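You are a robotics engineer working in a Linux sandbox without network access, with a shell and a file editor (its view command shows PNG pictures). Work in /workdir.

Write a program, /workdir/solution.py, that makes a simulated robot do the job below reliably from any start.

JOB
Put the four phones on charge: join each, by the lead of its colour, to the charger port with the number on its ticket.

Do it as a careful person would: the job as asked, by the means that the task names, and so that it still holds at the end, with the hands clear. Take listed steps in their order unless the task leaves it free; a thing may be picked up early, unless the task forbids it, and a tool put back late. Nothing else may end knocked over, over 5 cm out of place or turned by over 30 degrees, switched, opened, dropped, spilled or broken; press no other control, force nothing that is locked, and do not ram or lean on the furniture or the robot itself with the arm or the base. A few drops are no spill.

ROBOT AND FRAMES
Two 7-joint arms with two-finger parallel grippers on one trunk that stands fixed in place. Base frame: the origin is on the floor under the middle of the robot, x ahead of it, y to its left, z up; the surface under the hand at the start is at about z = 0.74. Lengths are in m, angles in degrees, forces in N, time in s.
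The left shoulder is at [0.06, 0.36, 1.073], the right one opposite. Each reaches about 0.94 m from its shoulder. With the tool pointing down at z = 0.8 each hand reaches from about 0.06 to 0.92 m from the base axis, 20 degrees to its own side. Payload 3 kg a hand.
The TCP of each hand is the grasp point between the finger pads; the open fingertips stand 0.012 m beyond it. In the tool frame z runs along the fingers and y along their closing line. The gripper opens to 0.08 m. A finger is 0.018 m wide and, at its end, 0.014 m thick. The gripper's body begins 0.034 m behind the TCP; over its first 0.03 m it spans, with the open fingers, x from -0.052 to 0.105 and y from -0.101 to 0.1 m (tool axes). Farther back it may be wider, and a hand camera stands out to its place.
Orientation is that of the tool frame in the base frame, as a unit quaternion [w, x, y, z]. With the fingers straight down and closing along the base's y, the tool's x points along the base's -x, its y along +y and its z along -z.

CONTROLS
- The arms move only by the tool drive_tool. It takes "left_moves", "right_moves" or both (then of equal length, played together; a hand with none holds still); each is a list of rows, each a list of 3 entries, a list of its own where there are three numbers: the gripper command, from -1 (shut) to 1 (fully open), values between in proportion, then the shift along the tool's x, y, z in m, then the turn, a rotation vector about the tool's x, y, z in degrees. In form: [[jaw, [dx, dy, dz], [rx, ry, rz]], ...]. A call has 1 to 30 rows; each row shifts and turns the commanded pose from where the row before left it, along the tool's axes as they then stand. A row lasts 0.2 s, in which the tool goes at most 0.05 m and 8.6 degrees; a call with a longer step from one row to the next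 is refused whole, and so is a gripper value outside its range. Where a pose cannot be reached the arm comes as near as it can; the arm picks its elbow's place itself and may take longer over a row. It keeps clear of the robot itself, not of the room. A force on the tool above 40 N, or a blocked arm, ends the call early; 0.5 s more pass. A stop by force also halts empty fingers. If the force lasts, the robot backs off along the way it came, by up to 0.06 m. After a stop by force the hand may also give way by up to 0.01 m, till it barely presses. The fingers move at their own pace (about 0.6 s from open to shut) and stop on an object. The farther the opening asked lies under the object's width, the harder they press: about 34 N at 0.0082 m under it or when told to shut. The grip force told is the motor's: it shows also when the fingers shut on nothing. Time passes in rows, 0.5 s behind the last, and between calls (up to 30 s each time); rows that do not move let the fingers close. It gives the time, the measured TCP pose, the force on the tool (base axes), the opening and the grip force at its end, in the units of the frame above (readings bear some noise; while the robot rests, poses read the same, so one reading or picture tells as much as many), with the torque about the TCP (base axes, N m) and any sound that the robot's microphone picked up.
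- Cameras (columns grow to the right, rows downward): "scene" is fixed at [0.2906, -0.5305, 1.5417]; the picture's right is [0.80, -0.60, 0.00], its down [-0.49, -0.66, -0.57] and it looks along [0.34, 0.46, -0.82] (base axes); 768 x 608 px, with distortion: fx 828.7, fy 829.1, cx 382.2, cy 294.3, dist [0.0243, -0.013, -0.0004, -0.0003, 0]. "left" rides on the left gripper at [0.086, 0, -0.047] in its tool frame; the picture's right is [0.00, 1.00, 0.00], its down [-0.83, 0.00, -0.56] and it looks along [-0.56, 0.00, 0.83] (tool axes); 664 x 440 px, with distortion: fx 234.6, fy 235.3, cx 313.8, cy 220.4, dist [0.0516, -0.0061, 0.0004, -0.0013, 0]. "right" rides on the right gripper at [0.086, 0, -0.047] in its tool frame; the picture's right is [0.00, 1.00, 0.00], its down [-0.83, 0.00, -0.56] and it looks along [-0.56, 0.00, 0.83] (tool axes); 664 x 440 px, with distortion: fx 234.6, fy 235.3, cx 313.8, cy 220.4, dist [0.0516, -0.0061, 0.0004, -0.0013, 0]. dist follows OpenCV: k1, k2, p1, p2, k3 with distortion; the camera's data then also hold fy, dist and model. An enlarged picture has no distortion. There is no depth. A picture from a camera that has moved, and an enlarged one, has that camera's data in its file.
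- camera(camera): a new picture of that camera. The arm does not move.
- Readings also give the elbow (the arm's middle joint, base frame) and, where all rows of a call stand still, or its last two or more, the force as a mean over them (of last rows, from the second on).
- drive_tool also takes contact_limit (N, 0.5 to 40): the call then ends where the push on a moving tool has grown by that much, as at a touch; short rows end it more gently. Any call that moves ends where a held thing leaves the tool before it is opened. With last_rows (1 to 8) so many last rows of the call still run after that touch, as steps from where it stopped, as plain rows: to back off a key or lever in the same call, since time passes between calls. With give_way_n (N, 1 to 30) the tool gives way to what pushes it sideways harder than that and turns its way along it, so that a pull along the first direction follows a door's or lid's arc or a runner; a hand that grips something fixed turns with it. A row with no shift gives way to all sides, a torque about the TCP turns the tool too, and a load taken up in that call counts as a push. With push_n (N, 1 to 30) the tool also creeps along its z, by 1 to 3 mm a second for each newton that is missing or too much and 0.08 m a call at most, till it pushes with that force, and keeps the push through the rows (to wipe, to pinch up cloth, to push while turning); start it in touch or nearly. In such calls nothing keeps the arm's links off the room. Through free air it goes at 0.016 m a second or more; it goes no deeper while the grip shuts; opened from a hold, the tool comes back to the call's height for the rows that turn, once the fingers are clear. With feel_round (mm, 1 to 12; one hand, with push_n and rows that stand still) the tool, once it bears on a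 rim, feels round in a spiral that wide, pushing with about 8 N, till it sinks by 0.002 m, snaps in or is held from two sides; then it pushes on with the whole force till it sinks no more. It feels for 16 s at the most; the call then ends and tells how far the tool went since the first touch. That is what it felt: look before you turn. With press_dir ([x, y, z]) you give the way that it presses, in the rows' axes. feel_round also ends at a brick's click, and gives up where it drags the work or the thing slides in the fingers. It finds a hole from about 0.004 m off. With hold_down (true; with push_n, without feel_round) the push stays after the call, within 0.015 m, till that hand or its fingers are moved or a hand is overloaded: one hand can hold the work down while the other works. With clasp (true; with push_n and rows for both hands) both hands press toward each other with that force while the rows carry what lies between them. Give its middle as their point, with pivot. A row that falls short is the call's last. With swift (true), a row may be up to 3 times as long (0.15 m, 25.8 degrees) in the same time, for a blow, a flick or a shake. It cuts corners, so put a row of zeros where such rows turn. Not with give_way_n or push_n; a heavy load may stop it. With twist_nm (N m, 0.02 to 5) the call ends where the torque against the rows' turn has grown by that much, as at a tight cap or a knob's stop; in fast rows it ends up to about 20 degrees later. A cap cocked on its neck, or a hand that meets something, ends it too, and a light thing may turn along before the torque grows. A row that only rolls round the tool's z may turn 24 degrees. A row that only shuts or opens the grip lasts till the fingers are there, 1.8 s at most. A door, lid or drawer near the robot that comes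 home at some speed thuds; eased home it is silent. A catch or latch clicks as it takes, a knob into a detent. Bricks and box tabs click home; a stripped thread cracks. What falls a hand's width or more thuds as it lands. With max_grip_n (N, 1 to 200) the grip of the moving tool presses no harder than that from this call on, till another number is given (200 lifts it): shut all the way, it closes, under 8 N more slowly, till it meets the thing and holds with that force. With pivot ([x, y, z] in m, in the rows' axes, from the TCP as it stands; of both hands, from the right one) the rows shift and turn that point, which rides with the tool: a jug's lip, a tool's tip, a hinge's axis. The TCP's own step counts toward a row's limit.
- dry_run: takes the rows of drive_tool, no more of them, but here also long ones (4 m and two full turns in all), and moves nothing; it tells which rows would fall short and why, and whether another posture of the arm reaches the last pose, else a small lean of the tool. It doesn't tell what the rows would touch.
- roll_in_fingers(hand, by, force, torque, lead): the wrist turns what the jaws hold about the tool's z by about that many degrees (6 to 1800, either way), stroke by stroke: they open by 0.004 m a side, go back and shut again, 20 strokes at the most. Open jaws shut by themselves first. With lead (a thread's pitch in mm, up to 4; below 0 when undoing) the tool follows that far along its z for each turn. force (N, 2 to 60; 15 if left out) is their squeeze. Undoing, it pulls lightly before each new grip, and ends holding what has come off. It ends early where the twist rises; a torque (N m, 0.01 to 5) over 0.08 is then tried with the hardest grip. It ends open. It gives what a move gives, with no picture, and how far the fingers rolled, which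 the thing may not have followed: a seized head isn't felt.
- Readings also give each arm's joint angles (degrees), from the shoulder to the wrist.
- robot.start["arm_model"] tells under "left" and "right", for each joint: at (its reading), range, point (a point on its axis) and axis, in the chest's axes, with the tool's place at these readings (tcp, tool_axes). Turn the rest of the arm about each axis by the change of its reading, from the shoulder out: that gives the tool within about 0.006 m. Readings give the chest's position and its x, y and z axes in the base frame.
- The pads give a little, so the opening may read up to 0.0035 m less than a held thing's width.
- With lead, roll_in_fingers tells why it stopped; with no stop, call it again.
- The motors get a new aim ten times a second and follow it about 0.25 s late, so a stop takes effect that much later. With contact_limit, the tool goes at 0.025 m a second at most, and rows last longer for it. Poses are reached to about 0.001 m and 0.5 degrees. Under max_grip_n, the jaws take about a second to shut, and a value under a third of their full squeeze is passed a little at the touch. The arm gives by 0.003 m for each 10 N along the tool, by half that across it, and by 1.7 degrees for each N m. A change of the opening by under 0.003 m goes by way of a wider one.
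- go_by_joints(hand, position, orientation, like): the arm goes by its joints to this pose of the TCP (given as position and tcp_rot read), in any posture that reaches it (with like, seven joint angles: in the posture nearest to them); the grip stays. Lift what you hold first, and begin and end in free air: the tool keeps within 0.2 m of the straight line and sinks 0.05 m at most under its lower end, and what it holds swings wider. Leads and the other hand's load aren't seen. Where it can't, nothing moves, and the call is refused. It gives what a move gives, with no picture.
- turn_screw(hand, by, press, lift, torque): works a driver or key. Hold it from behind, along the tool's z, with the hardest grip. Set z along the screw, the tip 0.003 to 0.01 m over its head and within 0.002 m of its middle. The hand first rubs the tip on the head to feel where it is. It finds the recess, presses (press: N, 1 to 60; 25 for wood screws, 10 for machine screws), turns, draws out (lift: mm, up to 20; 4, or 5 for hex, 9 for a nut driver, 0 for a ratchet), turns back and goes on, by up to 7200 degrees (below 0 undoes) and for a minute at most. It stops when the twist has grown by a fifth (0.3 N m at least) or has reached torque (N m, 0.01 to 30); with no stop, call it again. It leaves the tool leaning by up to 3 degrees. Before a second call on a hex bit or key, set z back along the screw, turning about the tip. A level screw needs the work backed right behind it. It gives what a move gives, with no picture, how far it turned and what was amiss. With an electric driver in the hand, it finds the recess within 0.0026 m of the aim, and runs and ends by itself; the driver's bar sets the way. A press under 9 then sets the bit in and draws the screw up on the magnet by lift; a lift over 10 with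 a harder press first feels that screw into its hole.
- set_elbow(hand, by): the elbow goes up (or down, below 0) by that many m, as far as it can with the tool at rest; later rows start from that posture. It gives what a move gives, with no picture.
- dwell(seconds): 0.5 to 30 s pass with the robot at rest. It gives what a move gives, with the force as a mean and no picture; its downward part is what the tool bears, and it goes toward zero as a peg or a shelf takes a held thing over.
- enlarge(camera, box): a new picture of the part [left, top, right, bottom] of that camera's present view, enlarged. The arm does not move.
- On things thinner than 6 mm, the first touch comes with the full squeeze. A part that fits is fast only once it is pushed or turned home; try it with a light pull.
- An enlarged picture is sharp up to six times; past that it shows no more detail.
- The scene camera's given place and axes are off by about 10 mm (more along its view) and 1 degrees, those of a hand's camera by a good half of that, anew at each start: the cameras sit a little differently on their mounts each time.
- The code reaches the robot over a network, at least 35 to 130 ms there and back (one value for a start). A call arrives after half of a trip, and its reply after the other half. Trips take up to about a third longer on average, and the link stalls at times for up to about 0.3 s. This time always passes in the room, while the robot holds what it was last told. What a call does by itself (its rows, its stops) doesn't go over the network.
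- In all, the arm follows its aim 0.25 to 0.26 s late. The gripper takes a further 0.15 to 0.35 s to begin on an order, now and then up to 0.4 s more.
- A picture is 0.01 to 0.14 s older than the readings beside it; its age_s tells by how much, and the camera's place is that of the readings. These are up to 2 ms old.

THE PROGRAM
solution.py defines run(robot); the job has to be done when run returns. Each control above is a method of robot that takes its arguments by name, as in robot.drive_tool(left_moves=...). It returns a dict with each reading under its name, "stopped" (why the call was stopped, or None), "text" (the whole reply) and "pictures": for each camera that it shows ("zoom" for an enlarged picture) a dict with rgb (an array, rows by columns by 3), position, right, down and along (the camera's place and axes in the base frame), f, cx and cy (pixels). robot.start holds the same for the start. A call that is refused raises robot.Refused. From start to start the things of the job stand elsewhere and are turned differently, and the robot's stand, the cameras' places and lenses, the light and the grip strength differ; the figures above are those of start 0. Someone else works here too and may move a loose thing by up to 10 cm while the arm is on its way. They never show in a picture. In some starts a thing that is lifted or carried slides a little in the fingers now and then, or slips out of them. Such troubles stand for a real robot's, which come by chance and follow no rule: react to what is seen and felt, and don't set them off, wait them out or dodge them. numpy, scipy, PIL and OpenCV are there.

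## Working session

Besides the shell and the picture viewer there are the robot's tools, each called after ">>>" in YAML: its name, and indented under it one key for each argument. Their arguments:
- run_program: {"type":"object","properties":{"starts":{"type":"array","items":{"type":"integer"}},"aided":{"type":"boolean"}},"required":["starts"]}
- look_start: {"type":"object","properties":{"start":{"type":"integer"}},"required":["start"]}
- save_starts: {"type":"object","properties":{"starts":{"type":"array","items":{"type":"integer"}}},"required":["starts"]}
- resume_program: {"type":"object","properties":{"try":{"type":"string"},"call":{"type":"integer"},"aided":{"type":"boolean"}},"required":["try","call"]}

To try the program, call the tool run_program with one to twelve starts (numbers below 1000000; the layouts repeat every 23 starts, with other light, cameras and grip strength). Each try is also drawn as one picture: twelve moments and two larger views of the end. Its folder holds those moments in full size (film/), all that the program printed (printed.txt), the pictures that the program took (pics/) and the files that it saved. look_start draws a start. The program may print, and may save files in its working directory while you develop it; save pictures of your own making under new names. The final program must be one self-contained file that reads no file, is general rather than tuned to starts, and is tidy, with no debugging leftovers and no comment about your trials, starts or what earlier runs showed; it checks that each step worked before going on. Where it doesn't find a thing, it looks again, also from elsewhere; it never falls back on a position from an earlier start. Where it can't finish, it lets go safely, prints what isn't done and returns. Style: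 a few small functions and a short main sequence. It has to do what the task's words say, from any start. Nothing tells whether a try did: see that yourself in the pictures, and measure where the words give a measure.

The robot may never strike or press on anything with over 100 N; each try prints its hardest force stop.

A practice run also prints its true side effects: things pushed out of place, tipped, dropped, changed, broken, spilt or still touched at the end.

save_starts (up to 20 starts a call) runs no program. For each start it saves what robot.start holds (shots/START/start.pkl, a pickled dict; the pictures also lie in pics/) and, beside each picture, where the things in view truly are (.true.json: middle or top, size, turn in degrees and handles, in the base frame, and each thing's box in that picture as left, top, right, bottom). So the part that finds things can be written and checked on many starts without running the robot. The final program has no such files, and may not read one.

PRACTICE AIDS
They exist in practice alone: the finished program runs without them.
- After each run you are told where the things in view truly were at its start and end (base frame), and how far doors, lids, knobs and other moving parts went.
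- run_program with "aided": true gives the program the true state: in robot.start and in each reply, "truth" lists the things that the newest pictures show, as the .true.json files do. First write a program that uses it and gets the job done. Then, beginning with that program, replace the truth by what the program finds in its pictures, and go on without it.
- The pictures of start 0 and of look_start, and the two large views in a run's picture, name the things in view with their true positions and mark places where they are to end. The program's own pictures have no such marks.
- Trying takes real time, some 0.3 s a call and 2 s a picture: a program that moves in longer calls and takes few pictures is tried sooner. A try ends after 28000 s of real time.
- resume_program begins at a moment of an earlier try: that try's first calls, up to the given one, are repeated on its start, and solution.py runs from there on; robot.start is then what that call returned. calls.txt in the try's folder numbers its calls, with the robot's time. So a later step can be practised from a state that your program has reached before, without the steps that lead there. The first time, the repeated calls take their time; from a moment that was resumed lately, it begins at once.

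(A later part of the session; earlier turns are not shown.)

```bash
cd /workdir && cat src/e_act.py
```

```text
# ---------------------------------------------------------------- choosing a grasp

@dataclass
class Grasp:
    position: np.ndarray
    angles: tuple
    opening: float  # of the jaws on the way down
    widths: tuple  # the least and the most that they should read when shut
    yaw: float  # the way from the fingers to the plug's tongue
    ahead: float  # how far that way the plug's middle is
    hold: np.ndarray = None  # how the plug will sit in the fingers, if it can go into its port that way
    cost: float = 0.0


HAND_BODY = np.vstack([box_points((-0.021, 0.021), (-0.101, 0.101), (-0.044, -0.034)),
                       box_points((-0.053, -0.03), (-0.02, 0.02), (-0.06, -0.052)),
                       box_points((0.076, 0.108), (-0.014, 0.014), (-0.06, -0.04))])


def hand_is_clear(hand, rack, position, angles, opening, margin=0.003):
    """Whether the arm reaches the pose, with hand and fingers clear of the table and the rack."""
    fingers = [box_points((-0.009, 0.009), (-opening / 2 - out, opening / 2 + out), (z, z))
               for out, z in ((0.014, 0.012), (0.017, -0.01), (0.026, -0.03))]
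    points = position + np.vstack([HAND_BODY, *fingers]) @ tool_axes(*angles).T
    below = rack.height(points, margin)
    return (hand.spare_reach(position, angles) > 0.012
            and np.all(points[:, 2] - hand.table >= np.where(below > 0, below + 0.002, -0.001)))


def wrist_yaw(hand, position, yaw):
    """That direction as the angle to which the wrist can turn, or None."""
    inward = -hand.side * (yaw - yaw_of(position - hand.shoulder))
    turn = (inward + 97) % 360 - 97
    return yaw - hand.side * (turn - inward) if turn < 190 else None


def clutter_at(plan, others, spot, yaw, inner, opening):
    """Square millimetres of leads under the fingers, and of other leads between them."""
    def area(layer, ys):
        points = box_points((-0.01, 0.01), ys, (0, 0), 0.001)
        points = turned(np.vstack([points, points * [1, -1, 1]]), yaw) + [*spot[:2], plan.origin[2]]
        return np.sum(plan.at(layer, points) > 0.5)

    under = inner, opening / 2 + 0.015
    return max(0, area(plan.clutter, under) + area(others, (0, inner)) - 3) + area(~plan.seen, under) / 100


def fingertips_down(hand, spot, angles, gap):
    """The grasp point's place at which the fingertips stand at spot, gap above the table."""
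    axes = tool_axes(*angles)
    return np.array([*spot[:2], hand.table + gap + 0.009 * abs(axes[2, 0])]) - 0.012 * axes[:, 2]


def seated_pose(hand, rack, name, hold):
    """The hand's position and angles when the plug, held like that, is in its port."""
    angles = (rack.yaw, hold[2], 0)
    middle = rack.port(*name, hand) - BODY[name[1]][0] / 2 * rack.inward
    return middle - tool_axes(*angles) @ [hold[0], 0, hold[1]], angles


def can_insert(hand, rack, name, hold):
    pose = seated_pose(hand, rack, name, hold)
    return -5 < hold[2] < 32 and hand_is_clear(hand, rack, *pose, BODY[name[1]][1], margin=0.0005)


def body_grasps(hand, rack, plug, plan, tolerated):
    """Ways to take a plug by its body, with no more clutter in the fingers' way than is tolerated."""
    width, others = BODY[plug.kind][1], plan.others(plug.colour)
    for turn, back in product((0, 12, -12, 24, -24, 180, 165, 195), (0.003, 0, 0.006, 0.009)):
        spot, skew = plug.place - back * heading(plug.yaw), abs(np.sin(np.radians(turn)))
        yaw, opening = wrist_yaw(hand, spot, plug.yaw + turn), width + 0.007 + 0.03 * skew
        clutter = clutter_at(plan, others, spot, plug.yaw + turn, width / 2 + 0.002 + 0.014 * skew, opening)
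        if yaw is None or int(clutter) > tolerated:
            continue
        for pitch in (PITCH, 17, 3):
            angles = (yaw, pitch, 0)
            position = fingertips_down(hand, spot, angles, 0.0008)
            if hand_is_clear(hand, rack, position, angles, opening):
                x, _, z = (plug.place - position) @ tool_axes(*angles)
                hold, backward = np.array([x, z, pitch]), abs(turn) > 90
                fit = not backward and can_insert(hand, rack, plug.name, hold)
                cost = 2 * clutter + 30 * skew + 15 * (backward + (not fit)) + abs(pitch - PITCH) / 3 + 800 * abs(back - 0.003)
                yield Grasp(position, angles, opening, (width - 0.003, width + 0.0008), yaw - 180 * backward, back,
                            hold if fit else None, cost)


def lead_grasps(hand, rack, colour, plan, path, unseen, tolerated):
    """Ways to take a lead along a path that starts that unseen length behind a plug's middle."""
    others = plan.others(colour)
    for k in range(4, len(path) - 2):
        spot, along, ahead = path[k], yaw_of(path[k - 2] - path[k + 2]), unseen + k * STRIDE
        clutter = clutter_at(plan, others, spot, along, 0.005, 0.015)
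        if int(clutter) > tolerated or rack.local(spot)[0] < rack.edge + 0.01:
            continue
        for turn, pitch in product((0, 180), (0, PITCH, 20)):
            angles = (wrist_yaw(hand, spot, along + turn), pitch, 0)
            position = fingertips_down(hand, spot, (along + turn, pitch, 0), 0.0002)
            if angles[0] is not None and hand_is_clear(hand, rack, position, angles, 0.015):
                cost = 36 + 150 * ahead + turn / 30 + pitch / 2 + 2 * clutter
                yield Grasp(position, angles, 0.015, (0.001, 0.0056 if ahead > 0.036 else 0.008), angles[0] - turn, ahead, None, cost)


def choose(hand, grasps):
    """The best grasp, or None; one near to an earlier try counts as worse."""
    return min(grasps, key=lambda grasp: grasp.cost + 12 * sum(distance(grasp.position, place) < 0.009 for place in hand.tried),
               default=None)


# ---------------------------------------------------------------- choosing places on the table

def reach_at(hand, rack, places):
    return hand.spare_reach(places + 0.01 * UP, (rack.yaw, PITCH, 0))


def reach_to_port(hand, rack, name):
    return reach_at(hand, rack, rack.port(*name) - 0.018 * rack.inward)


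def is_served(hands, rack, name, spots):
    """For each spot, whether one hand can take a plug from there to its port."""
    return np.any([(reach_at(hand, rack, spots) > 0.04) & (reach_to_port(hand, rack, name) > 0.018) for hand in hands], axis=0)


def table_spots(hand, rack):
    """Places before and beside the rack, and how far each is from it."""
    half_width = max(abs(rack.local(port)[1]) for port in rack.phones.values()) + 0.055
    local = box_points((rack.edge + 0.04, -0.03), (-half_width - 0.15, half_width + 0.15), (0, 0))
    gaps = np.hypot(local[:, 0], np.maximum(abs(local[:, 1]) - half_width, 0))
    return turned(local, rack.yaw) + [*rack.middle[:2], hand.table + 0.004], gaps


def room_at(plans, rack, spots, lifted=None):
    """How far each spot is from the table's edge and from the leads, but for the lifted one."""
    bare = [((plan.others(lifted) < 0.5) & plan.seen).astype(np.uint8) for plan in plans]
    rooms = [plan.pixel * plan.at(cv2.distanceTransform(mask, cv2.DIST_L2, 3), spots) for plan, mask in zip(plans, bare)]
    nearest = np.argmin([distance(spots, plan.eye) for plan in plans], axis=0)
    return np.minimum(np.choose(nearest, rooms), rack.local(spots)[0] - rack.edge)


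def plan_layout(hands, rack, plans, hand, name, insertable):
    """Cost and places for a lifted lead: where its free plug is to land, and the held one (None: in its port)."""
    other = name[0], other_kind(name[1])
    port, other_port = rack.port(*name), rack.port(*other)
    onward = np.sign((other_port - port) @ rack.left) * rack.left
    spots, gaps = table_spots(hand, rack)
    room, reach = room_at(plans, rack, spots, name[0]), reach_at(hand, rack, spots)
    landing = (-np.minimum(room, gaps - 0.05).clip(max=0.065) + 0.02 * distance(spots, other_port)
               + 0.05 * ~is_served(hands, rack, other, spots) + 0.5 * (0.01 - reach).clip(min=0))
    laying = (-np.minimum(room, gaps - 0.035).clip(max=0.04) + 0.01 * distance(spots, port) + (reach < 0.04)
              + 0.05 * ~is_served(hands, rack, name, spots) + 0.2 * (distance(spots, other_port) - SPAN).clip(min=0)
              + 0.2 * ((spots - other_port) @ onward + 0.04).clip(min=0))
    ends = np.vstack([port - 0.11 * rack.inward, spots])
    direct = -0.048 if insertable and reach_to_port(hand, rack, name) > 0.018 else np.inf
    longest = np.append(SPAN - 0.06, np.full(len(spots), SPAN + 0.02))
    chords = spots[:, None] - ends
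    costs = (landing[:, None] + np.append(direct, laying) + 0.3 * (0.15 - chords @ onward).clip(min=0)
             + (np.linalg.norm(chords, axis=2) - longest).clip(min=0))
    spot, end = np.unravel_index(costs.argmin(), costs.shape)
    note("layout", name, hand.name, costs.min() * 1000, np.round(np.array(rack.local(spots[spot])) * 1000), room[spot] * 1000, end and np.round(np.array(rack.local(ends[end])) * 1000), room[end - 1] * 1000)
    return costs.min(), spots[spot], ends[end] if end else None


def free_spot(hands, rack, plans, hand, plug, partner, beyond=None):
    """A bare place for a held plug: on the way to its port, or else beyond a line across the table."""
    spots, gaps = table_spots(hand, rack)
    costs = (-np.minimum(room_at(plans, rack, spots), gaps - 0.035).clip(max=0.04) + 0.03 * distance(spots, plug.place)
             + (reach_at(hand, rack, spots) < 0.04) + 0.3 * (distance(spots, partner) - SPAN).clip(min=0))
    if beyond is None:
        costs += 0.05 * ~is_served(hands, rack, plug.name, spots) + 0.05 * distance(spots, rack.port(*plug.name))
    else:
        costs += ((beyond - rack.local(spots)[1]) * np.sign(beyond - rack.local(plug.place)[1])).clip(min=0)
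    note("lay", np.round(np.array(rack.local(spots[costs.argmin()])) * 1000))
    return spots[costs.argmin()]


# ---------------------------------------------------------------- handling plugs

def come_down(hand, position, angles, opening):
    """Lower the fingers to a position, from straight above."""
    hand.jaw = opening / 0.04 - 1
    hand.move(np.array([*position[:2], hand.table + CARRY_HEIGHT]), angles)
    for height, tolerance in ((0.03, 0.002), (0.011, 0.0008)):
        hand.move(position + height * UP, step=0.02)
        hand.settle(position + height * UP, tolerance)
    reply = hand.move(position, step=0.003, contact_limit=5)
    note("down", (hand.position - position) * 1000, hand.force, bool(reply["stopped"]))
    if (reply["stopped"] or hand.force[2] > 3) and hand.position[2] > position[2] + 0.002:
        raise Trouble("the fingers came down on something")
    if hand.force[2] > 2.5:
        hand.move(hand.position + 0.0003 * hand.force[2] * UP)


def take(hand, grasp):
    """Shut the fingers on a plug or a lead, and make sure of it by their opening."""
    if grasp is None:
        raise Trouble("the fingers can't get at the plug or its lead")
    note("grasp", hand.name, round(grasp.cost), np.round(grasp.angles), "ahead", grasp.ahead * 1000, grasp.hold is not None)
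    hand.tried.append(grasp.position)
    come_down(hand, grasp.position, grasp.angles, grasp.opening)
    hand.grip(0)
    note("gripped", hand.opening, hand.force)
    if not grasp.widths[0] < hand.opening < grasp.widths[1]:
        hand.move(hand.position + 0.002 * UP)
        hand.grip(max(grasp.opening, hand.opening + 0.004))
        raise Trouble("the fingers shut on something other than expected")


def let_go(hand):
    hand.grip(min(0.08, hand.opening + 0.007))
    hand.rise(step=0.012)


def carry(hand, waypoints, step=0.02):
    """Move what is held through the waypoints, and make sure that it is still there."""
    held = hand.opening
    hand.follow(waypoints, step=step)
    if hand.opening < max(0.001, held - 0.003):
        raise Trouble("the plug slipped out of the fingers")


def carry_to(hand, rack, position, angles):
    """Take what is held to a place in front of the rack, going round the rack's ends."""
    too_near = rack.local(hand.position)[0] + 0.07
    round_about = too_near > 0.01 and distance(position, hand.position) > 0.1
    carry(hand, [(hand.position - too_near * rack.inward, hand.angles)] * int(round_about) + [(position, angles)])


def hanging_pose(hand, place, height, grasp):
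    """The pose from which a held lead hangs down over a place; it leaves the fingers sideways."""
    yaw = yaw_of(place - hand.shoulder)
    for pitch in (40, 55, 70):
        offset = 0.058 * np.cos(np.radians(pitch)) * heading(yaw + grasp.yaw - grasp.angles[0])
        position, angles = np.array([*(place + offset)[:2], hand.table + height]), np.array([yaw, pitch, 0])
        if hand.spare_reach(position, angles) > 0.02:
            break
    return hand.within_reach(position, angles), angles


def bow(start, end, bulge, length):
    """Places on a curve of that length, bowed out the way of bulge, and the part of it that each has behind it."""
    t = np.linspace(0, 1, 13)[:, None]
    for size in np.arange(0, 1, 0.02):
        places = start + (end - start) * t * t * (3 - 2 * t) + size * t * (1 - t) * bulge
        lengths = np.append(0, np.cumsum(distance(places[1:, :2], places[:-1, :2])))
        if lengths[-1] >= length:
            break
    return places, lengths / lengths[-1]


def lay_out(hand, rack, grasp, landing, end):
    """Lift a lead clear of all others and lay it on top of them, from the landing place to over the end."""
    length, here = HANG - grasp.ahead, rack.middle - 0.12 * rack.inward + rack.local(hand.position)[1] * rack.left
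    first_places = bow(landing, end, -rack.inward, length - CARRY_HEIGHT)[0][[0, 2]]
    touch = landing + 0.022 * heading(yaw_of(first_places[0] - first_places[1]))
    carry(hand, [hanging_pose(hand, place, length + 0.1, grasp) for place in (here, touch)], step=0.017)
    hand.read(hand.robot.dwell(seconds=3))
    top, angles = hanging_pose(hand, touch, length, grasp)
    places, parts = bow(top, np.array([*end[:2], hand.table + CARRY_HEIGHT]), -rack.inward, length - CARRY_HEIGHT)
    places[:, 2] = top[2] + parts * (CARRY_HEIGHT - length)
    carry(hand, list(zip(places, angles + parts[:, None] * ([rack.yaw, PITCH, 0] - angles))), step=0.015)


def set_down(hand, position):
    hand.move(position + 0.008 * UP, step=0.015)
    hand.move(position, step=0.002, contact_limit=5)
    let_go(hand)


def lay_down(hand, rack, spot, grasp):
    """Lay the held plug at spot, turned toward the rack as far as the wrist allows."""
    for yaw in sorted(rack.yaw + np.arange(-180, 180, 15), key=lambda yaw: abs(yaw - rack.yaw)):
        fingers = spot - min(grasp.ahead, 0.04) * heading(yaw)
        angles = (wrist_yaw(hand, fingers, yaw + grasp.angles[0] - grasp.yaw), grasp.angles[1], 0)
        if angles[0] is not None and hand_is_clear(hand, rack, position := fingertips_down(hand, fingers, angles, 0.002),
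                                                   angles, grasp.opening):
            trail = min(0.03, grasp.ahead) * heading(yaw)
            carry_to(hand, rack, np.array([*(position + trail)[:2], hand.table + CARRY_HEIGHT]), angles)
            return set_down(hand, position)
    raise Trouble("the hand has no room to lay the plug down")


def measure_hold(hand, rack, plug, hold):
    """How the plug sits in the fingers, seen against the table in front of its port; None if it doesn't show."""
    angles, port = (rack.yaw, -18, 0), rack.port(*plug.name)
    for aside in (0, 0.025, -0.025):
        place = port - 0.11 * rack.inward + aside * rack.left + 0.035 * UP
        carry_to(hand, rack, hand.within_reach(place, angles), angles)
        seen = see_hold(hand.look(hand.grip_box), plug, hold)
        if seen is not None:
            return seen
    return None


def push_home(hand, rack, plug, hold, aim):
    """Line the plug up with its port, aim to the left and up from there, and push; whether it snapped in."""
    home, angles = seated_pose(hand, rack, plug.name, hold)
    ready = home - (TONGUE[plug.kind] + 0.005) * rack.inward + aim[0] * rack.left + aim[1] * UP
    above = ready + 0.035 * UP - 0.003 * rack.inward
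    carry_to(hand, rack, above, angles)
    hand.settle(above, 0.002)
    hand.move(ready, step=0.015)
    hand.settle(ready, 0.0006)
    before = hand.position - home
    reply = hand.move(hand.position + (TONGUE[plug.kind] + 0.014) * rack.inward, step=0.002, contact_limit=18)
    note("push", plug.name, before * 1000, (hand.position - home) * 1000, "snap" in reply["text"], hand.force)
    if "snap" in reply["text"]:
        return True
    carry(hand, [(ready, angles), (above, angles)], step=0.007)
    return False


def insert(hand, rack, plug, hold):
    """Put the held plug into its port; whether that worked. If not, it is still held."""
    for aim in ((0, 0.0007), (0, 0.002), (0, -0.001), (0.0017, 0.0007), (-0.0017, 0.0007)):
        hold = measure_hold(hand, rack, plug, hold)
        if hold is None or not can_insert(hand, rack, plug.name, hold):
            return False
        if push_home(hand, rack, plug, hold, aim):
            rack.seated.add(plug.name)
            let_go(hand)
            return True
    return False


def take_at_port(hand, rack, name):
    """Shut the fingers on a plug in its port. From here on it no longer counts as seated."""
    rack.seated.discard(name)
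    width, hold = BODY[name[1]][1], np.array([-0.004, 0.01, PITCH])
    grasp = Grasp(*seated_pose(hand, rack, name, hold), 0.025 if name[1] == "wide" else 0.04,
                  (width - 0.003, width + 0.002), rack.yaw, 0.003, hold)
    take(hand, grasp)
    return grasp


def press_again(hand, rack, name):
    """Press a plug that has come loose in its port home again."""
    grasp = take_at_port(hand, rack, name)
    hand.move(grasp.position + 0.012 * rack.inward, step=0.002, contact_limit=18)
    note("pressed", name, hand.opening, (hand.position - grasp.position) * 1000)
    rack.seated.add(name)
    let_go(hand)


def come_free(hand, rack):
    """After a trouble: set down whatever the hand holds, in front of the rack, and lift the hand."""
    if hand.jaw == -1:
        hand.read(hand.robot.dwell(seconds=1))
        if hand.opening > 0.001:
            depth, left = rack.local(hand.position)
            spot = rack.middle + np.clip(depth, rack.edge + 0.06, -0.11) * rack.inward + left * rack.left
            angles = (hand.angles[0], PITCH, 0)
            position = hand.within_reach(fingertips_down(hand, spot, angles, 0.003), angles)
            hand.move(np.array([*position[:2], hand.position[2] + 0.005]), angles, step=0.015)
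            set_down(hand, position)
        else:
            let_go(hand)
    hand.rise()
```

```bash
cd /workdir && cat src/z_main.py; cat dev/hook.py; cat mk.sh sm.sh
```

```text
# ---------------------------------------------------------------- the job

@dataclass(eq=False)
class Lead:
    colour: str
    plugs: dict = field(default_factory=dict)  # by kind, the loose plugs that the last survey showed
    laid_out: bool = False  # whether it has been lifted clear of the others and laid on top of them
    tries: int = 0  # rounds since it last got on
    rounds: int = 0  # rounds in all
    cleared: int = 0  # how often another lead's plug was moved out of its way

    def seated(self, rack):
        return [(self.colour, kind) for kind in BODY if (self.colour, kind) in rack.seated]

    def partner_place(self, rack, plug):
        """Where the other end is; one that doesn't show is taken to lie beside this one."""
        kind = other_kind(plug.kind)
        return rack.port(self.colour, kind) if self.seated(rack) else self.plugs.get(kind, plug).place


def hand_for(hands, rack, plug):
    """The hand that best takes a plug to its port, or else the one that best reaches the plug."""
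    def ease(hand):
        awkward = wrist_yaw(hand, plug.place, plug.yaw) is None
        both = min(reach_to_port(hand, rack, plug.name), reach_at(hand, rack, plug.place))
        return (1, both - 0.1 * awkward) if both > 0.018 else (0, reach_at(hand, rack, plug.place))

    return max(hands, key=ease)


def call_up(hands, hand):
    """The hand, with the other one out of its way."""
    hands[hand is hands[0]].park()
    return hand


def pick_up(hands, rack, sought, tries):
    """Look closely at a plug and lift it by its body, or else by the lead just behind it."""
    hand, tolerated = call_up(hands, hand_for(hands, rack, sought)), 2 + 2 * max(0, tries - 4)
    plug, plan = look_closely(hand, rack, sought)
    if plug is None and tries == 0:
        raise Trouble(f"the {sought.kind} {sought.colour} plug is not where it was")
    grasps = list(body_grasps(hand, rack, plug, plan, tolerated)) if plug and not plug.on_edge else []
    plug = plug or sought
    path = trace_lead(plan, plug.colour, plug.place - 0.012 * heading(plug.yaw), plug.yaw + 180)[:18]
    SHOWPATH(plan, path)
    grasp = choose(hand, grasps + list(lead_grasps(hand, rack, plug.colour, plan, path, 0.012, tolerated)))
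    take(hand, grasp)
    hand.rise(step=0.015)
    return hand, plug, grasp


def pick_up_anywhere(hands, rack, plans, lead):
    """Lift a lead whose plugs can't be had, by the piece of it that lies most in the clear."""
    spots = table_spots(hands[0], rack)[0]
    near = np.any([plan.at(cv2.dilate(plan.colours[lead.colour], np.ones((11, 11))), spots) > 0.9 for plan in plans], axis=0)
    if not near.any():
        raise Trouble(f"the {lead.colour} lead is not to be seen")
    spot = spots[near][room_at(plans, rack, spots[near], lead.colour).argmax()]
    hand = call_up(hands, max(hands, key=lambda hand: reach_at(hand, rack, spot)))
    plan = Plan(look_down(hand, rack, spot, 0.19), rack, spot, (0.12, 0.12), 0.0006)
    paths = [trace_lead(plan, lead.colour, spot, yaw) for yaw in range(0, 360, 60)]
    grasp = choose(hand, [grasp for path in paths for grasp in lead_grasps(hand, rack, lead.colour, plan, path, 0.08, lead.tries)])
    take(hand, grasp)
    hand.rise(step=0.015)
    return hand, Plug(lead.colour, "narrow", spot, grasp.yaw), grasp


def unplug(hands, rack, name):
    hand = call_up(hands, max(hands, key=lambda hand: reach_to_port(hand, rack, name)))
    grasp = take_at_port(hand, rack, name)
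    carry(hand, [(grasp.position - 0.02 * rack.inward, grasp.angles)], step=0.003)
    hand.rise(step=0.015)
    return hand, Plug(*name, rack.port(*name), rack.yaw), grasp


def start_lead(hands, rack, plans, lead):
    """Take a lead by one end and lay it out afresh; that end goes into its port if this hand can put it there."""
    def cost(plug):
        return plan_layout(hands, rack, plans, hand_for(hands, rack, plug), plug.name, True)[0]

    plugs, lead.laid_out = sorted(lead.plugs.values(), key=cost), False
    if lead.seated(rack):
        hand, plug, grasp = unplug(hands, rack, lead.seated(rack)[0])
    elif lead.tries % 5 < 4 and (plugs or lead.tries < 2):
        if not plugs:
            raise Trouble(f"no {lead.colour} plug is to be seen")
        hand, plug, grasp = pick_up(hands, rack, plugs[lead.tries % 5 // 2 % len(plugs)], lead.tries)
    else:
        hand, plug, grasp = pick_up_anywhere(hands, rack, plans, lead)
    _, landing, end = plan_layout(hands, rack, plans, hand, plug.name, grasp.hold is not None)
    lay_out(hand, rack, grasp, landing, rack.port(*plug.name) - 0.11 * rack.inward if end is None else end)
    lead.laid_out, lead.tries = grasp.ahead < 0.08, -1
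    if end is not None:
        lay_down(hand, rack, end, grasp)
    elif not insert(hand, rack, plug, grasp.hold):
        lay_down(hand, rack, free_spot(hands, rack, plans, hand, plug, landing), grasp)


def go_on(hands, rack, plans, lead):
    """Put a plug of a laid out lead into its port, or lay it where it can be taken better."""
    if not lead.plugs:
        raise Trouble(f"no loose {lead.colour} plug is to be seen")
    sought = min(lead.plugs.values(), key=lambda plug: distance(rack.port(*plug.name), lead.partner_place(rack, plug)))
    hand, plug, grasp = pick_up(hands, rack, sought, lead.tries)
    if grasp.hold is not None and insert(hand, rack, plug, grasp.hold):
        lead.tries = -1
    else:
        lay_down(hand, rack, free_spot(hands, rack, plans, hand, plug, lead.partner_place(rack, plug)), grasp)


def farthest_plug(rack, lead):
    return max(lead.plugs.values(), key=lambda plug: distance(plug.place, rack.port(*plug.name)))


def way_out(rack, plug, colour):
    """How far to the left a plug has to go so that the lead of that colour won't come to lie on it."""
    right, left = sorted(rack.local(rack.port(colour, kind))[1] for kind in BODY)
    now = rack.local(plug.place)[1]
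    return max(0.0, left + BERTH - now) if now > (right + left) / 2 else min(0.0, right - BERTH - now)


def lead_order(rack, leads):
    """The order in which the fewest plugs are in the way of a lead, or under its path."""
    def cost(first, later):
        if not (first.plugs and later.plugs):
            return 0.0
        plug = farthest_plug(rack, first)
        start, goal = rack.local(np.array([plug.place, rack.port(*plug.name)]))[1]
        return sum(abs(way_out(rack, other, first.colour)) + 0.2 * (min(start, goal) < rack.local(other.place)[1] < max(start, goal))
                   for other in later.plugs.values())

    return list(min(permutations(leads), key=lambda order: sum(cost(*pair) for pair in combinations(order, 2))))


def clear_berth(hands, rack, plans, lead, leads):
    """Move aside a plug by which another lead is to be started, if this lead would cover it; whether there was one."""
    for other in leads:
        if other is not lead and other.plugs and not other.laid_out and lead.cleared < 3:
            sought = farthest_plug(rack, other)
            way = way_out(rack, sought, lead.colour)
            if way:
                lead.cleared, lead.tries = lead.cleared + 1, -1
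                hand, plug, grasp = pick_up(hands, rack, sought, 0)
                beyond = rack.local(sought.place)[1] + way + 0.03 * np.sign(way)
                lay_down(hand, rack, free_spot(hands, rack, plans, hand, plug, other.partner_place(rack, plug), beyond), grasp)
                return True
    return False


def work_on(hands, rack, plans, lead, leads):
    """One round of work on a lead. Where going on doesn't help, it is started anew."""
    in_sight = lead.seated(rack) or len(lead.plugs) == 2
    if lead.laid_out and in_sight and lead.tries < 4:
        go_on(hands, rack, plans, lead)
    elif lead.laid_out or not clear_berth(hands, rack, plans, lead, leads):
        start_lead(hands, rack, plans, lead)


def check_seated(hands, rack):
    """Look at each plug in its port, and press home those that may not be; one that is gone is struck off."""
    for name in sorted(rack.seated, key=lambda name: rack.port(*name)[1]):
        hand = call_up(hands, max(hands, key=lambda hand: reach_to_port(hand, rack, name)))
        if not looks_seated(hand, rack, name):
            press_again(hand, rack, name)
    for hand in hands:
        hand.heard_pop = False


def retreat(robot, hands, rack):
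    """Let go of whatever is held, and take both hands away from the rack."""
    for hand in sorted(hands, key=lambda hand: hand.position[2]):
        for _ in range(2):
            try:
                if rack:
                    come_free(hand, rack)
                hand.park()
                break
            except (Trouble, robot.Refused) as trouble:
                note("TROUBLE in retreat", trouble)
                hand.jaw = min(1.0, (hand.opening + 0.007) / 0.04 - 1)


def connect_leads(robot, hands, rack):
    """Work on the leads until all plugs are in their ports, or nothing helps any more."""
    shifts = [(0, 0), (-0.04, 0.05), (0.03, -0.08), (-0.08, -0.03), (0.02, 0.12)]
    leads, lead = [Lead(colour) for colour in HUES], None
    for _ in range(70):
        try:
            if len(rack.seated) == 8 or any(hand.heard_pop for hand in hands):
                check_seated(hands, rack)
            todo = [lead for lead in leads if len(lead.seated(rack)) < 2]
            if all(lead.rounds >= 30 for lead in todo):
                return
            plans = survey(hands, rack, shifts[max(lead.tries for lead in todo) % len(shifts)])
            for each in leads:
                each.plugs = find_plugs(plans, rack, each.colour) if each in todo else {}
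            if lead is None:
                leads = todo = lead_order(rack, leads)
            lead = min(todo, key=lambda lead: lead.rounds // 15)
            note("== survey", lead.colour, lead.tries, [(p.kind, np.round(np.array(rack.local(p.place)) * 1000), round(p.yaw), round(float(p.misfit), 2)) for p in lead.plugs.values()])
            work_on(hands, rack, plans, lead, leads)
        except (Trouble, robot.Refused) as trouble:
            note("TROUBLE", trouble)
            retreat(robot, hands, rack)
        if lead:
            lead.tries, lead.rounds = lead.tries + 1, lead.rounds + 1


def find_work(robot, hands):
    """The rack with all that is to be known of it, from other viewpoints if need be; or None."""
    for aside in (0, 0.03, -0.03, 0.015):
        try:
            return study_rack(hands, aside)
        except (Trouble, robot.Refused) as trouble:
            note("TROUBLE", trouble)
            retreat(robot, hands, None)
    return None


def run(robot):
    hands = [Hand(robot, "left"), Hand(robot, "right")]
    rack = find_work(robot, hands)
    if rack is None:
        print("Nothing is plugged in: the phones, the charger or the tickets could not be made out.")
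        return
    _STATE["rack"] = dict(rack.__dict__); _STATE["ports"] = [h.ports for h in hands]
    connect_leads(robot, hands, rack)
    retreat(robot, hands, rack)
    note("END", len(rack.seated), set(product(HUES, BODY)) - rack.seated)
    for colour, kind in sorted(set(product(HUES, BODY)) - rack.seated):
        print(f"Not done: the {kind} {colour} plug is not in its port.")
import pickle as _pk, os as _os, traceback as _tb
np.set_printoptions(suppress=True, precision=4, linewidth=200)
_LOG = [None]; _TR = [None]; _REC = []; _CLOCK = [0, 0]
def _fmt(a):
    if isinstance(a, (float, np.floating)): return f'{a:.4g}'
    if isinstance(a, dict): return '{' + ', '.join(f'{k}: {_fmt(v)}' for k, v in a.items()) + '}'
    return ' '.join(str(a).split())
def note(*a):
    if _LOG[0]: _LOG[0].write(f'[{_CLOCK[1]} {_CLOCK[0]:.0f}s p{len(_REC)}] ' + ' '.join(_fmt(x) for x in a) + '\n')
    else: print(*[_fmt(x) for x in a])
TRUTH = {}
class _Spy:
    def __init__(s, r): s.r = r; s.start = r.start; s.Refused = r.Refused
    def __getattr__(s, n):
        def f(**kw):
            r = getattr(s.r, n)(**kw); _CLOCK[0] = r.get('clock', _CLOCK[0]); _CLOCK[1] += 1
            for t in r.get('truth', []) or []: TRUTH[t['name']] = t
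            for k, p in (r.get('pictures') or {}).items():
                h = _HANDS.get(kw.get('camera'))
                _REC.append(dict(pic=dict(p, rgb=cv2.imencode('.png', p['rgb'])[1]), key=k, side=kw.get('camera'), truth=r.get('truth'), call=_CLOCK[1],
                                 hand=h and {a: getattr(h, a) for a in ('mount', 'grey', 'table', 'position', 'axes', 'opening', 'angles')}))
            if n == 'drive_tool':
                s_ = 'left' if 'left_moves' in kw else 'right'; rows = kw[s_ + '_moves']
                _TR[0].write(f"{_CLOCK[1]} {s_} n{len(rows)} jaw {rows[0][0]:.2f} d {np.round(np.sum([w[1] for w in rows], 0) * 1000, 1)} lim {kw.get('contact_limit')} -> {r[s_ + '_position']} F {r[s_ + '_force']} w {r[s_ + '_grip_width']} J {np.round(r[s_ + '_joint angles']).astype(int)} {(r['stopped'] or '')[:70]}\n")
            if r.get('stopped') and 'as much as was asked' not in r['stopped']: note('STOPPED', r['stopped'])
            heard = [l for l in r.get('text', '').split('\n') if l.startswith('heard') or 'short' in l or 'reach' in l]
            if heard and heard != ['heard: snap']: note('TEXT', heard)
            return r
        return f
_HANDS = {}; _STATE = {}
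_hinit = Hand.__init__
def _hi(s, robot, name): _hinit(s, robot, name); _HANDS[name] = s
Hand.__init__ = _hi
_run = run
def run(robot):
    _LOG[0] = open('log.txt', 'w', buffering=1)
    _TR[0] = open('trace.txt', 'w', buffering=1)
    try: _run(_Spy(robot))
    except Exception: note('CRASH', _tb.format_exc()); raise
    finally: _pk.dump(dict(rec=_REC, state=_STATE), open('rec.pkl', 'wb'))
def TRUTHOF(p):
    t = TRUTH.get(f'{p.kind} {p.colour} plug')
    return t and ('TRUE', (np.array(t['centre']) - p.place) * 1000, (t['yaw'] + 90 - p.yaw + 180) % 360 - 180, t['tilt'], t['foot_top_z'])
def HELDTRUTH(h, p):
    t = TRUTH.get(f'{p.kind} {p.colour} plug')
    return t and ('TRUE', (np.array(t['centre']) - h.position) @ h.axes * 1000, t['tilt'], t['yaw'] + 90)
def SHOW(view, outs):
    im = view.rgb.astype(np.uint8).copy()
    for P in outs: cv2.polylines(im, [(cv2.convexHull(P.astype(np.float32)) * 16).astype(np.int32)], True, (255, 255, 255), 1, 8, 4)
    if _LOG[0]: cv2.imwrite(f'fit_{len(_REC):03d}.jpg', im[:, :, ::-1])
    else: SHOWN.append(im)
SHOWN = []

def SHOWPATH(plan, path):
    pts = grid(plan.origin, [plan.pixel, 0, 0], [0, plan.pixel, 0], plan.seen.shape)
    im = np.clip(plan.view.sample(pts, plan.view.rgb)[0], 0, 255).astype(np.uint8).copy()
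    for c, r in plan.pixels(path): cv2.circle(im, (int(round(c)), int(round(r))), 1, (255, 255, 255), -1)
    im = im[::-1, ::-1]
    if _LOG[0]: cv2.imwrite(f'path_{len(_REC):03d}.jpg', im[:, :, ::-1])
    else: SHOWN.append(im)
cat src/*.py dev/hook.py > solution.py; python3 -c "import ast;ast.parse(open('solution.py').read())"
#!/bin/sh
# short story of a run: sm.sh rundir [fromcall] [tocall]
./lg.sh $1 "survey|TROUBLE|TEXT|STOP|push|END|grasp|lay|pressed|unw|CRASH" 170 | awk -F'[[ ]' -v a=${2:-0} -v b=${3:-9999} '$2>=a && $2<=b' | sed -E 's/== survey/==/; s/ ahead 3 / /; s/\.([] ,])/\1/g; s/narrow/n/g; s/wide/w/g; s/the fingers //; s/grasp (.)[a-z]* /\1 /; s/push ([a-z]+,.) .*(True|False).*/PUSH \2/; s/layout [a-z]+,(.) [a-z]+ [-0-9.]+ /L\1 /; s/([0-9]{2})\.[0-9]+/\1/g; s/ True//; s/,0\]/]/' | awk '/==/{printf "\n%s", $0; k=0; next}{sub(/^\[[0-9]+ p[0-9]+\] /,""); if ($0 ~ /^L[nw] / && !k) next; k=1; printf " | %s", $0}' | cut -c1-230; echo
```

```bash
cd /workdir; ls; ls runs | tail -30; ls dev; nproc
```

```text
dev
lg.sh
mk.sh
mkx.sh
pics
runs
shots
sm.sh
solution.py
src
src_v1
src_v2
src_v3
src_v3b
start0
005_start20
005_start8
006_start19
007_start19
008_start0
009_start0
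010_start0
010_start19
010_start8
011_start0
012_start0
012_start1
012_start2
013_start0
014_start0
014_start1
014_start2
014_start7
015_start0
015_start1
015_start10
015_start20
015_start3
015_start5
016_start0
016_start1
017_start0
017_start1
017_start10
017_start3
base.py
cal1.pkl
cal1.py
col.py
dims.py
e1.py
e2.py
e3.py
e4.py
e5.py
e6.py
exp_head.py
g.png
g2.png
geo.py
grid.py
hook.py
m_a.png
m_b.png
m_c.png
mont.py
off.py
pl.py
pm.py
pv.py
rack.py
t1.py
t2.py
t20.py
t21.py
t22.py
t23.py
t3.py
t4.py
t5.py
t6.py
tl.py
x1.py
x2.py
2
```

View /workdir/start0/pics/000_scene.png

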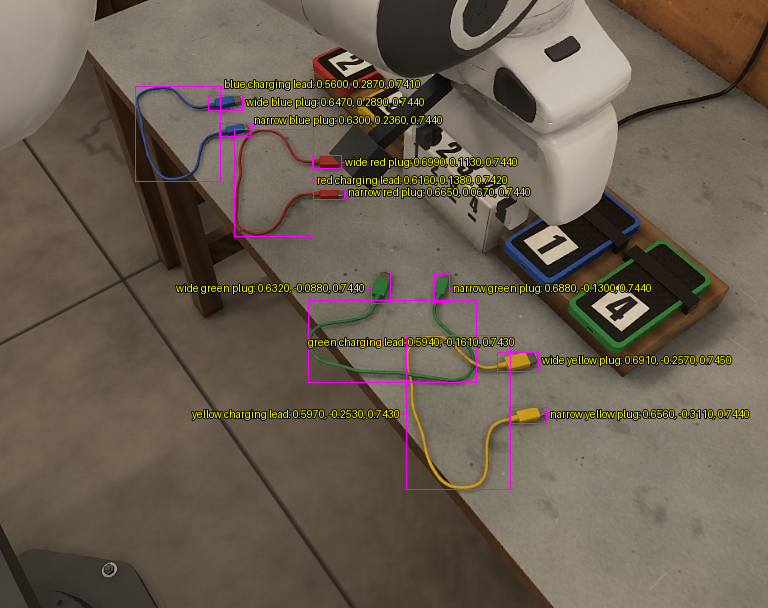

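```bash
cd /workdir && for d in runs/014_* runs/015_* runs/016_* runs/017_*; do echo "$d rounds $(grep -c '== survey' $d/log.txt) troubles $(grep -c TROUBLE $d/log.txt) $(grep END $d/log.txt | cut -c1-120)"; done; cat lg.sh; cat dev/pm.py; cat dev/off.py; cat dev/t6.py
```

```text
runs/014_start0 rounds 27 troubles 14 [703 1001s p128] END 8 set()
runs/014_start1 rounds 10 troubles 1 [320 459s p58] END 8 set()
runs/014_start2 rounds 11 troubles 1 [342 483s p60] END 8 set()
runs/014_start7 rounds 9 troubles 0 [305 427s p57] END 8 set()
runs/015_start0 rounds 13 troubles 0 [409 615s p73] END 8 set()
runs/015_start1 rounds 34 troubles 18 [756 1139s p147] END 7 {('red', 'narrow')}
runs/015_start10 rounds 33 troubles 17 [647 1011s p115] END 7 {('red', 'wide')}
runs/015_start20 rounds 27 troubles 16 [570 860s p123] END 7 {('green', 'wide')}
runs/015_start3 rounds 37 troubles 23 [813 1165s p145] END 6 {('blue', 'narrow'), ('blue', 'wide')}
runs/015_start5 rounds 14 troubles 1 [445 626s p78] END 8 set()
runs/016_start0 rounds 0 troubles 0 
runs/016_start1 rounds 0 troubles 2 
runs/017_start0 rounds 50 troubles 25 [1283 2038s p225] END 8 set()
runs/017_start1 rounds 40 troubles 23 [916 1558s p157] END 6 {('blue', 'wide'), ('blue', 'narrow')}
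runs/017_start10 rounds 19 troubles 6 [539 832s p99] END 8 set()
runs/017_start3 rounds 30 troubles 13 [821 1257s p148] END 8 set()
#!/bin/sh
# usage: lg.sh rundir pattern width
sed -E 's/array//g; s/np.float(32|64)//g; s/np.(True|False)_/\1/g; s/([0-9]\.[0-9]{3})[0-9]+/\1/g; s/[a-z_]+=//g; s/[()]//g; s/ +/ /g; s/, /,/g; s/ [0-9]+s p/ p/; s/\x27//g; s/\[ /[/g; s/ ,/,/g; s/\b0\././g' $1/log.txt | grep -E "${2:-.}" | grep -v "TEXT .*out of reach.*row 1 row" | uniq -f2 | cut -c1-${3:-160}
import sys,pickle,cv2,numpy as np
# usage: pm.py cols scale [crop] run:idx,idx ... 
cols=int(sys.argv[1]); sc=float(sys.argv[2]); ims=[]; args=sys.argv[3:]; crop=args[0]=='c'; args=args[crop:]
for a in args:
    d,ks=a.split(':'); R=pickle.load(open(f'runs/{d.replace("_","_start")}/rec.pkl','rb'))['rec']
    for k in map(int,ks.split(',')):
        r=R[k-1]; im=cv2.imdecode(r['pic']['rgb'],1)[::-1,::-1,::-1]
        if r['key']!='zoom': im=im[100:,180:520] if crop else im[100:]
        W=340 if crop else 664
        im=cv2.resize(im,(int(W*sc),int(340*sc)),interpolation=cv2.INTER_AREA)
        cv2.putText(im,f"{d[4:]}:{k}{r['side'][0]}",(3,16),0,0.55,(255,255,255),2); ims.append(im)
while len(ims)%cols: ims.append(ims[0]*0)
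cv2.imwrite('dev/g.png',np.vstack([np.hstack(ims[i:i+cols]) for i in range(0,len(ims),cols)]))
import glob,pickle,types,sys,json
exec(''.join(open(f).read() for f in sorted(glob.glob('/workdir/src/*.py')))+open('/workdir/dev/hook.py').read())
def fake(side,**k):
    h=Hand.__new__(Hand); h.name=side; h.side=1 if side=='left' else -1; h.shoulder=np.array([0.06,0.36*h.side,1.073]); h.__dict__.update(k); return h
def load(d):
    R=pickle.load(open(f'{d}/rec.pkl','rb')); V=[]
    for r in R['rec']:
        if not r['hand']: V.append(None); continue
        p=dict(r['pic']); p['rgb']=cv2.imdecode(p['rgb'],1)
        v=View(p,fake(r['side'],**r['hand']),r['key']=='zoom'); v.truth={t['name']:t for t in r['truth'] or []}; v.zoom=r['key']=='zoom'; v.call=r['call']; V.append(v)
    return V,R['state']
def save(im,name='dev/g.png'): cv2.imwrite(name,np.clip(im,0,255).astype(np.uint8)[:,:,::-1] if im.ndim==3 else np.clip(im,0,255).astype(np.uint8))
def tile(ims,cols):
    h=max(i.shape[0] for i in ims); w=max(i.shape[1] for i in ims); M=np.zeros(((len(ims)+cols-1)//cols*h,cols*w,3),np.float32)
    for k,i in enumerate(ims): M[k//cols*h:k//cols*h+i.shape[0],k%cols*w:k%cols*w+i.shape[1]]=i if i.ndim==3 else i[...,None]
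    return M
exec(open('dev/off.py').read())
L={}
for s in range(23):
    st=pickle.load(open(f'shots/{s}/start.pkl','rb'))
    T={}
    for f in glob.glob(f'shots/{s}/pics/*.true.json'):
        j=json.load(open(f)); j=j if isinstance(j,list) else j.get('things',j)
        for t in j: T[t['name']]=t
    vs=[]
    for k in ('scene','left','right'):
        h=fake('left',mount=np.zeros(6),grey=np.ones(3,np.float32),position=0,axes=0,table=.74)
        v=View(st['pictures'][k],h,k=='scene')
        pts=grid(np.array([0.56,-0.25,.74]),[.005,0,0],[0,.005,0],(24,100)); rgb,cl=v.sample(pts,v.rgb,v.clear)
        if (cl>.99).sum()<50: continue
        h.grey=np.median(rgb[cl>.99],0); vs.append(v)
    est=[]
    for c,o in dict(red=.2475,yellow=.143,blue=-.143,green=-.2475).items():
        try: est.append(find_phone(vs,c)[:2]-[0,o])
        except Trouble: pass
    m=np.median(est,0) if est else np.array([np.nan]*2)
    row=f'{s:2d} x={m[0]:.2f} c={m[1]:+.2f} '
    for c in ('blue','red','green','yellow'):
        row+=' '+c[0].upper()
        for k in ('wide','narrow'):
            t=T.get(f'{k} {c} plug')
            row+=' %4d,%4d,%3d'%((t['centre'][0]-.76)*1000,(t['centre'][1]-m[1])*1000,t['yaw']+90) if t and est else '      ?       '
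    print(row)
```

```bash
cd /workdir && ./sm.sh runs/017_start3 | cut -c1-200 | head -40
```

```text
[68 p21] == red 0 [w,[-75,63],-38,.14,n,[-108,18],-36,.14] | l 15 [-9 10 ] False | lay [-30 373]
[89 p24] == red 0 [w,[-75,63],-36,.15,n,[-108,17],-38,.15] | l 0 [-36 10 ] | Ln [-115 35] 69 0 64 | PUSH
[120 p28] == red 0 [w,[-100,-79],-78,.11] | TROUBLE cant get at the plug or its lead
[132 p31] == red 1 [w,[-100,-77],-81,.12] | TROUBLE cant get at the plug or its lead
[144 p34] == red 2 [w,[-101,-80],-76,.13] | TROUBLE cant get at the plug or its lead
[156 p37] == red 3 [w,[-99,-80],-82,.14] | TROUBLE cant get at the plug or its lead
[168 p40] == red 4 [w,[-101,-76],-78,.13] | l 0 [ 10 ] | TEXT [heard: pop] | Ln [-115 104] 65 0 64 | PUSH
[201 p44] == red 0 [w,[-113,96],-20,.15] | r 0 [-20 10 ] | PUSH
[227 p48] == green 0 [w,[-70,-59],16,.17,n,[-52,-112],18,.19] | r 0 [18 10 ] | Lw [-115 -243] 95 0 64 | PUSH
[257 p52] == green 0 [n,[-97,-204],-60,.21] | r 0 [-62 10 ] | PUSH
[283 p56] == yellow 0 [w,[-1,-351],28,.16,n,[29,-398],30,.18] | r 0 [32 10 ] | Lw [-125 214] 65 0 64 | PUSH
[320 p60] == yellow 0 [n,[-116,216],58,.2] | l 0 [58 10 ] | PUSH
[350 p64] == blue 0 [w,[-43,323],-12,.18,n,[-30,376],33,.2] | l 27 [57 10 ] False | Ln [-134 243] 67 [-77 -65] 41
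[376 p67] == blue 0 [w,[-129,212],105,.15,n,[-77,-63],-27,.15] | r 6 [93 10 ] | PUSH
[404 p71] == blue 0 [n,[-77,-59],-39,.15] | TROUBLE cant get at the plug or its lead
[416 p74] == blue 1 [n,[-77,-59],-44,.16] | TROUBLE cant get at the plug or its lead
[428 p77] == blue 2 [n,[-77,-60],-38,.14] | TROUBLE cant get at the plug or its lead
[440 p80] == blue 3 [n,[-77,-59],-42,.18] | TROUBLE cant get at the plug or its lead
[452 p83] == blue 4 [n,[-78,-58],-45,.15] | l 0 [ 10 ] | TEXT [heard: pop] | Lw [-153 -144] 37 0 115 | PUSH
[509 p93] == blue 0 [n,[-112,-116],-80,.14] | r 30 [100 10 ] False | lay [-77 -75]
[531 p96] == blue 1 [n,[-75,-80],-105,.22] | TROUBLE cant get at the plug or its lead
[543 p99] == blue 2 [n,[-75,-82],-105,.16] | TROUBLE cant get at the plug or its lead
[555 p102] == blue 3 [n,[-74,-80],-108,.22] | TROUBLE cant get at the plug or its lead
[567 p105] == blue 4 [n,[-74,-78],-105,.22] | l 0 [ 10 ] | TEXT [heard: pop] | Lw [-153 -144] 38 0 113 | PUSH
[627 p115] == blue 0 [n,[-111,-111],-93,.16] | r 46 [17  ] ahead 68 False | lay [-77 -204]
[649 p118] == blue 1 [n,[10,6],98,.21] | TEXT [heard: thud] | TROUBLE cant get at the plug or its lead
[664 p122] == blue 2 [n,[-115,-259],-100,.21] | r 46 [6  ] ahead 68 False | TROUBLE came down on something
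[683 p125] == blue 3 [n,[-116,-264],-108,.16] | r 46 [3  ] ahead 68 False | lay [-77 -114]
[705 p128] == blue 4 [n,[-81,-215],-84,.18] | unwind [-31,2.1,20,127,-.7,50,-10] | unwound [-31,2.1,20,127,-.9,50,-10] | l 0 [ 10 ] | TEXT [heard: pop] | Lw [-153 -164] 35 0 114 | PUSH
[764 p138] == blue 0 [n,[-159,-158],-63,.14] | r 0 [-63 10 ] | PUSH | END 8 set
```

```bash
cd /workdir && cat dev/pv.py; cat dev/t20.py | head -30; ls runs/017_start3 | head; ls runs/017_start3/film
```

```text
import sys,pickle,cv2,numpy as np
# usage: pv.py rundir cols scale idx... (1-based picture numbers as in the log)
R=pickle.load(open(sys.argv[1]+'/rec.pkl','rb'))['rec']; cols=int(sys.argv[2]); sc=float(sys.argv[3]); ims=[]
for k in map(int,sys.argv[4:]):
    r=R[k-1]; im=cv2.imdecode(r['pic']['rgb'],1)[::-1,::-1,::-1]
    if r['key']!='zoom': im=im[100:]
    im=cv2.resize(im,(int(664*sc),int(340*sc)) if r['key']!='zoom' else (int(340*sc*1.5),int(340*sc)),interpolation=cv2.INTER_AREA)
    cv2.putText(im,f"{k}{r['side'][0]}",(3,16),0,0.6,(255,255,255),2); ims.append(im)
h,w=int(340*sc),int(664*sc); M=np.zeros(((len(ims)+cols-1)//cols*h,cols*w,3),np.uint8)
for k,i in enumerate(ims): M[k//cols*h:k//cols*h+h,k%cols*w:k%cols*w+i.shape[1]]=i
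cv2.imwrite('dev/g.png',M)
exec(open('/workdir/dev/off.py').read())
import time
for d,sets in (('016_start0',[((1,2),[]),((27,28),['red','green']),((40,41),['red','green','blue'])]),('016_start1',[((1,2),[]),((14,15),['red'])])):
    V,S=load('/workdir/runs/'+d)
    for idx,done in sets:
        rack=Rack(**S['rack']); rack.seated={(c,k) for c in done for k in BODY}; rack.edge=-0.226
        vs=sorted([V[i-1] for i in idx],key=lambda v:-v.hand.side); hands=[v.hand for v in vs]
        for h,p in zip(hands,S['ports']): h.ports=p
        plans=[Plan(v,rack,v.hand.position+[0.03,0,0],(0.2,0.34),0.001) for v in vs]
        leads=[Lead(c,find_plugs(plans,rack,c)) for c in HUES if c not in done]
        print(d,idx,[l.colour for l in lead_order(rack,leads)])
        for l in leads:
            for p in l.plugs.values():
                t=time.time(); plan_layout(hands,rack,plans,hand_for(hands,rack,p),p.name,True)
print(time.time()-t)
calls.txt
film
film.png
fit_026.jpg
fit_041.jpg
fit_046.jpg
fit_050.jpg
fit_054.jpg
fit_058.jpg
fit_062.jpg
00_0s.png
01_38s.png
02_96s.png
03_136s.png
04_198s.png
05_281s.png
06_438s.png
07_604s.png
08_745s.png
09_873s.png
10_1075s.png
11_1257s.png
```

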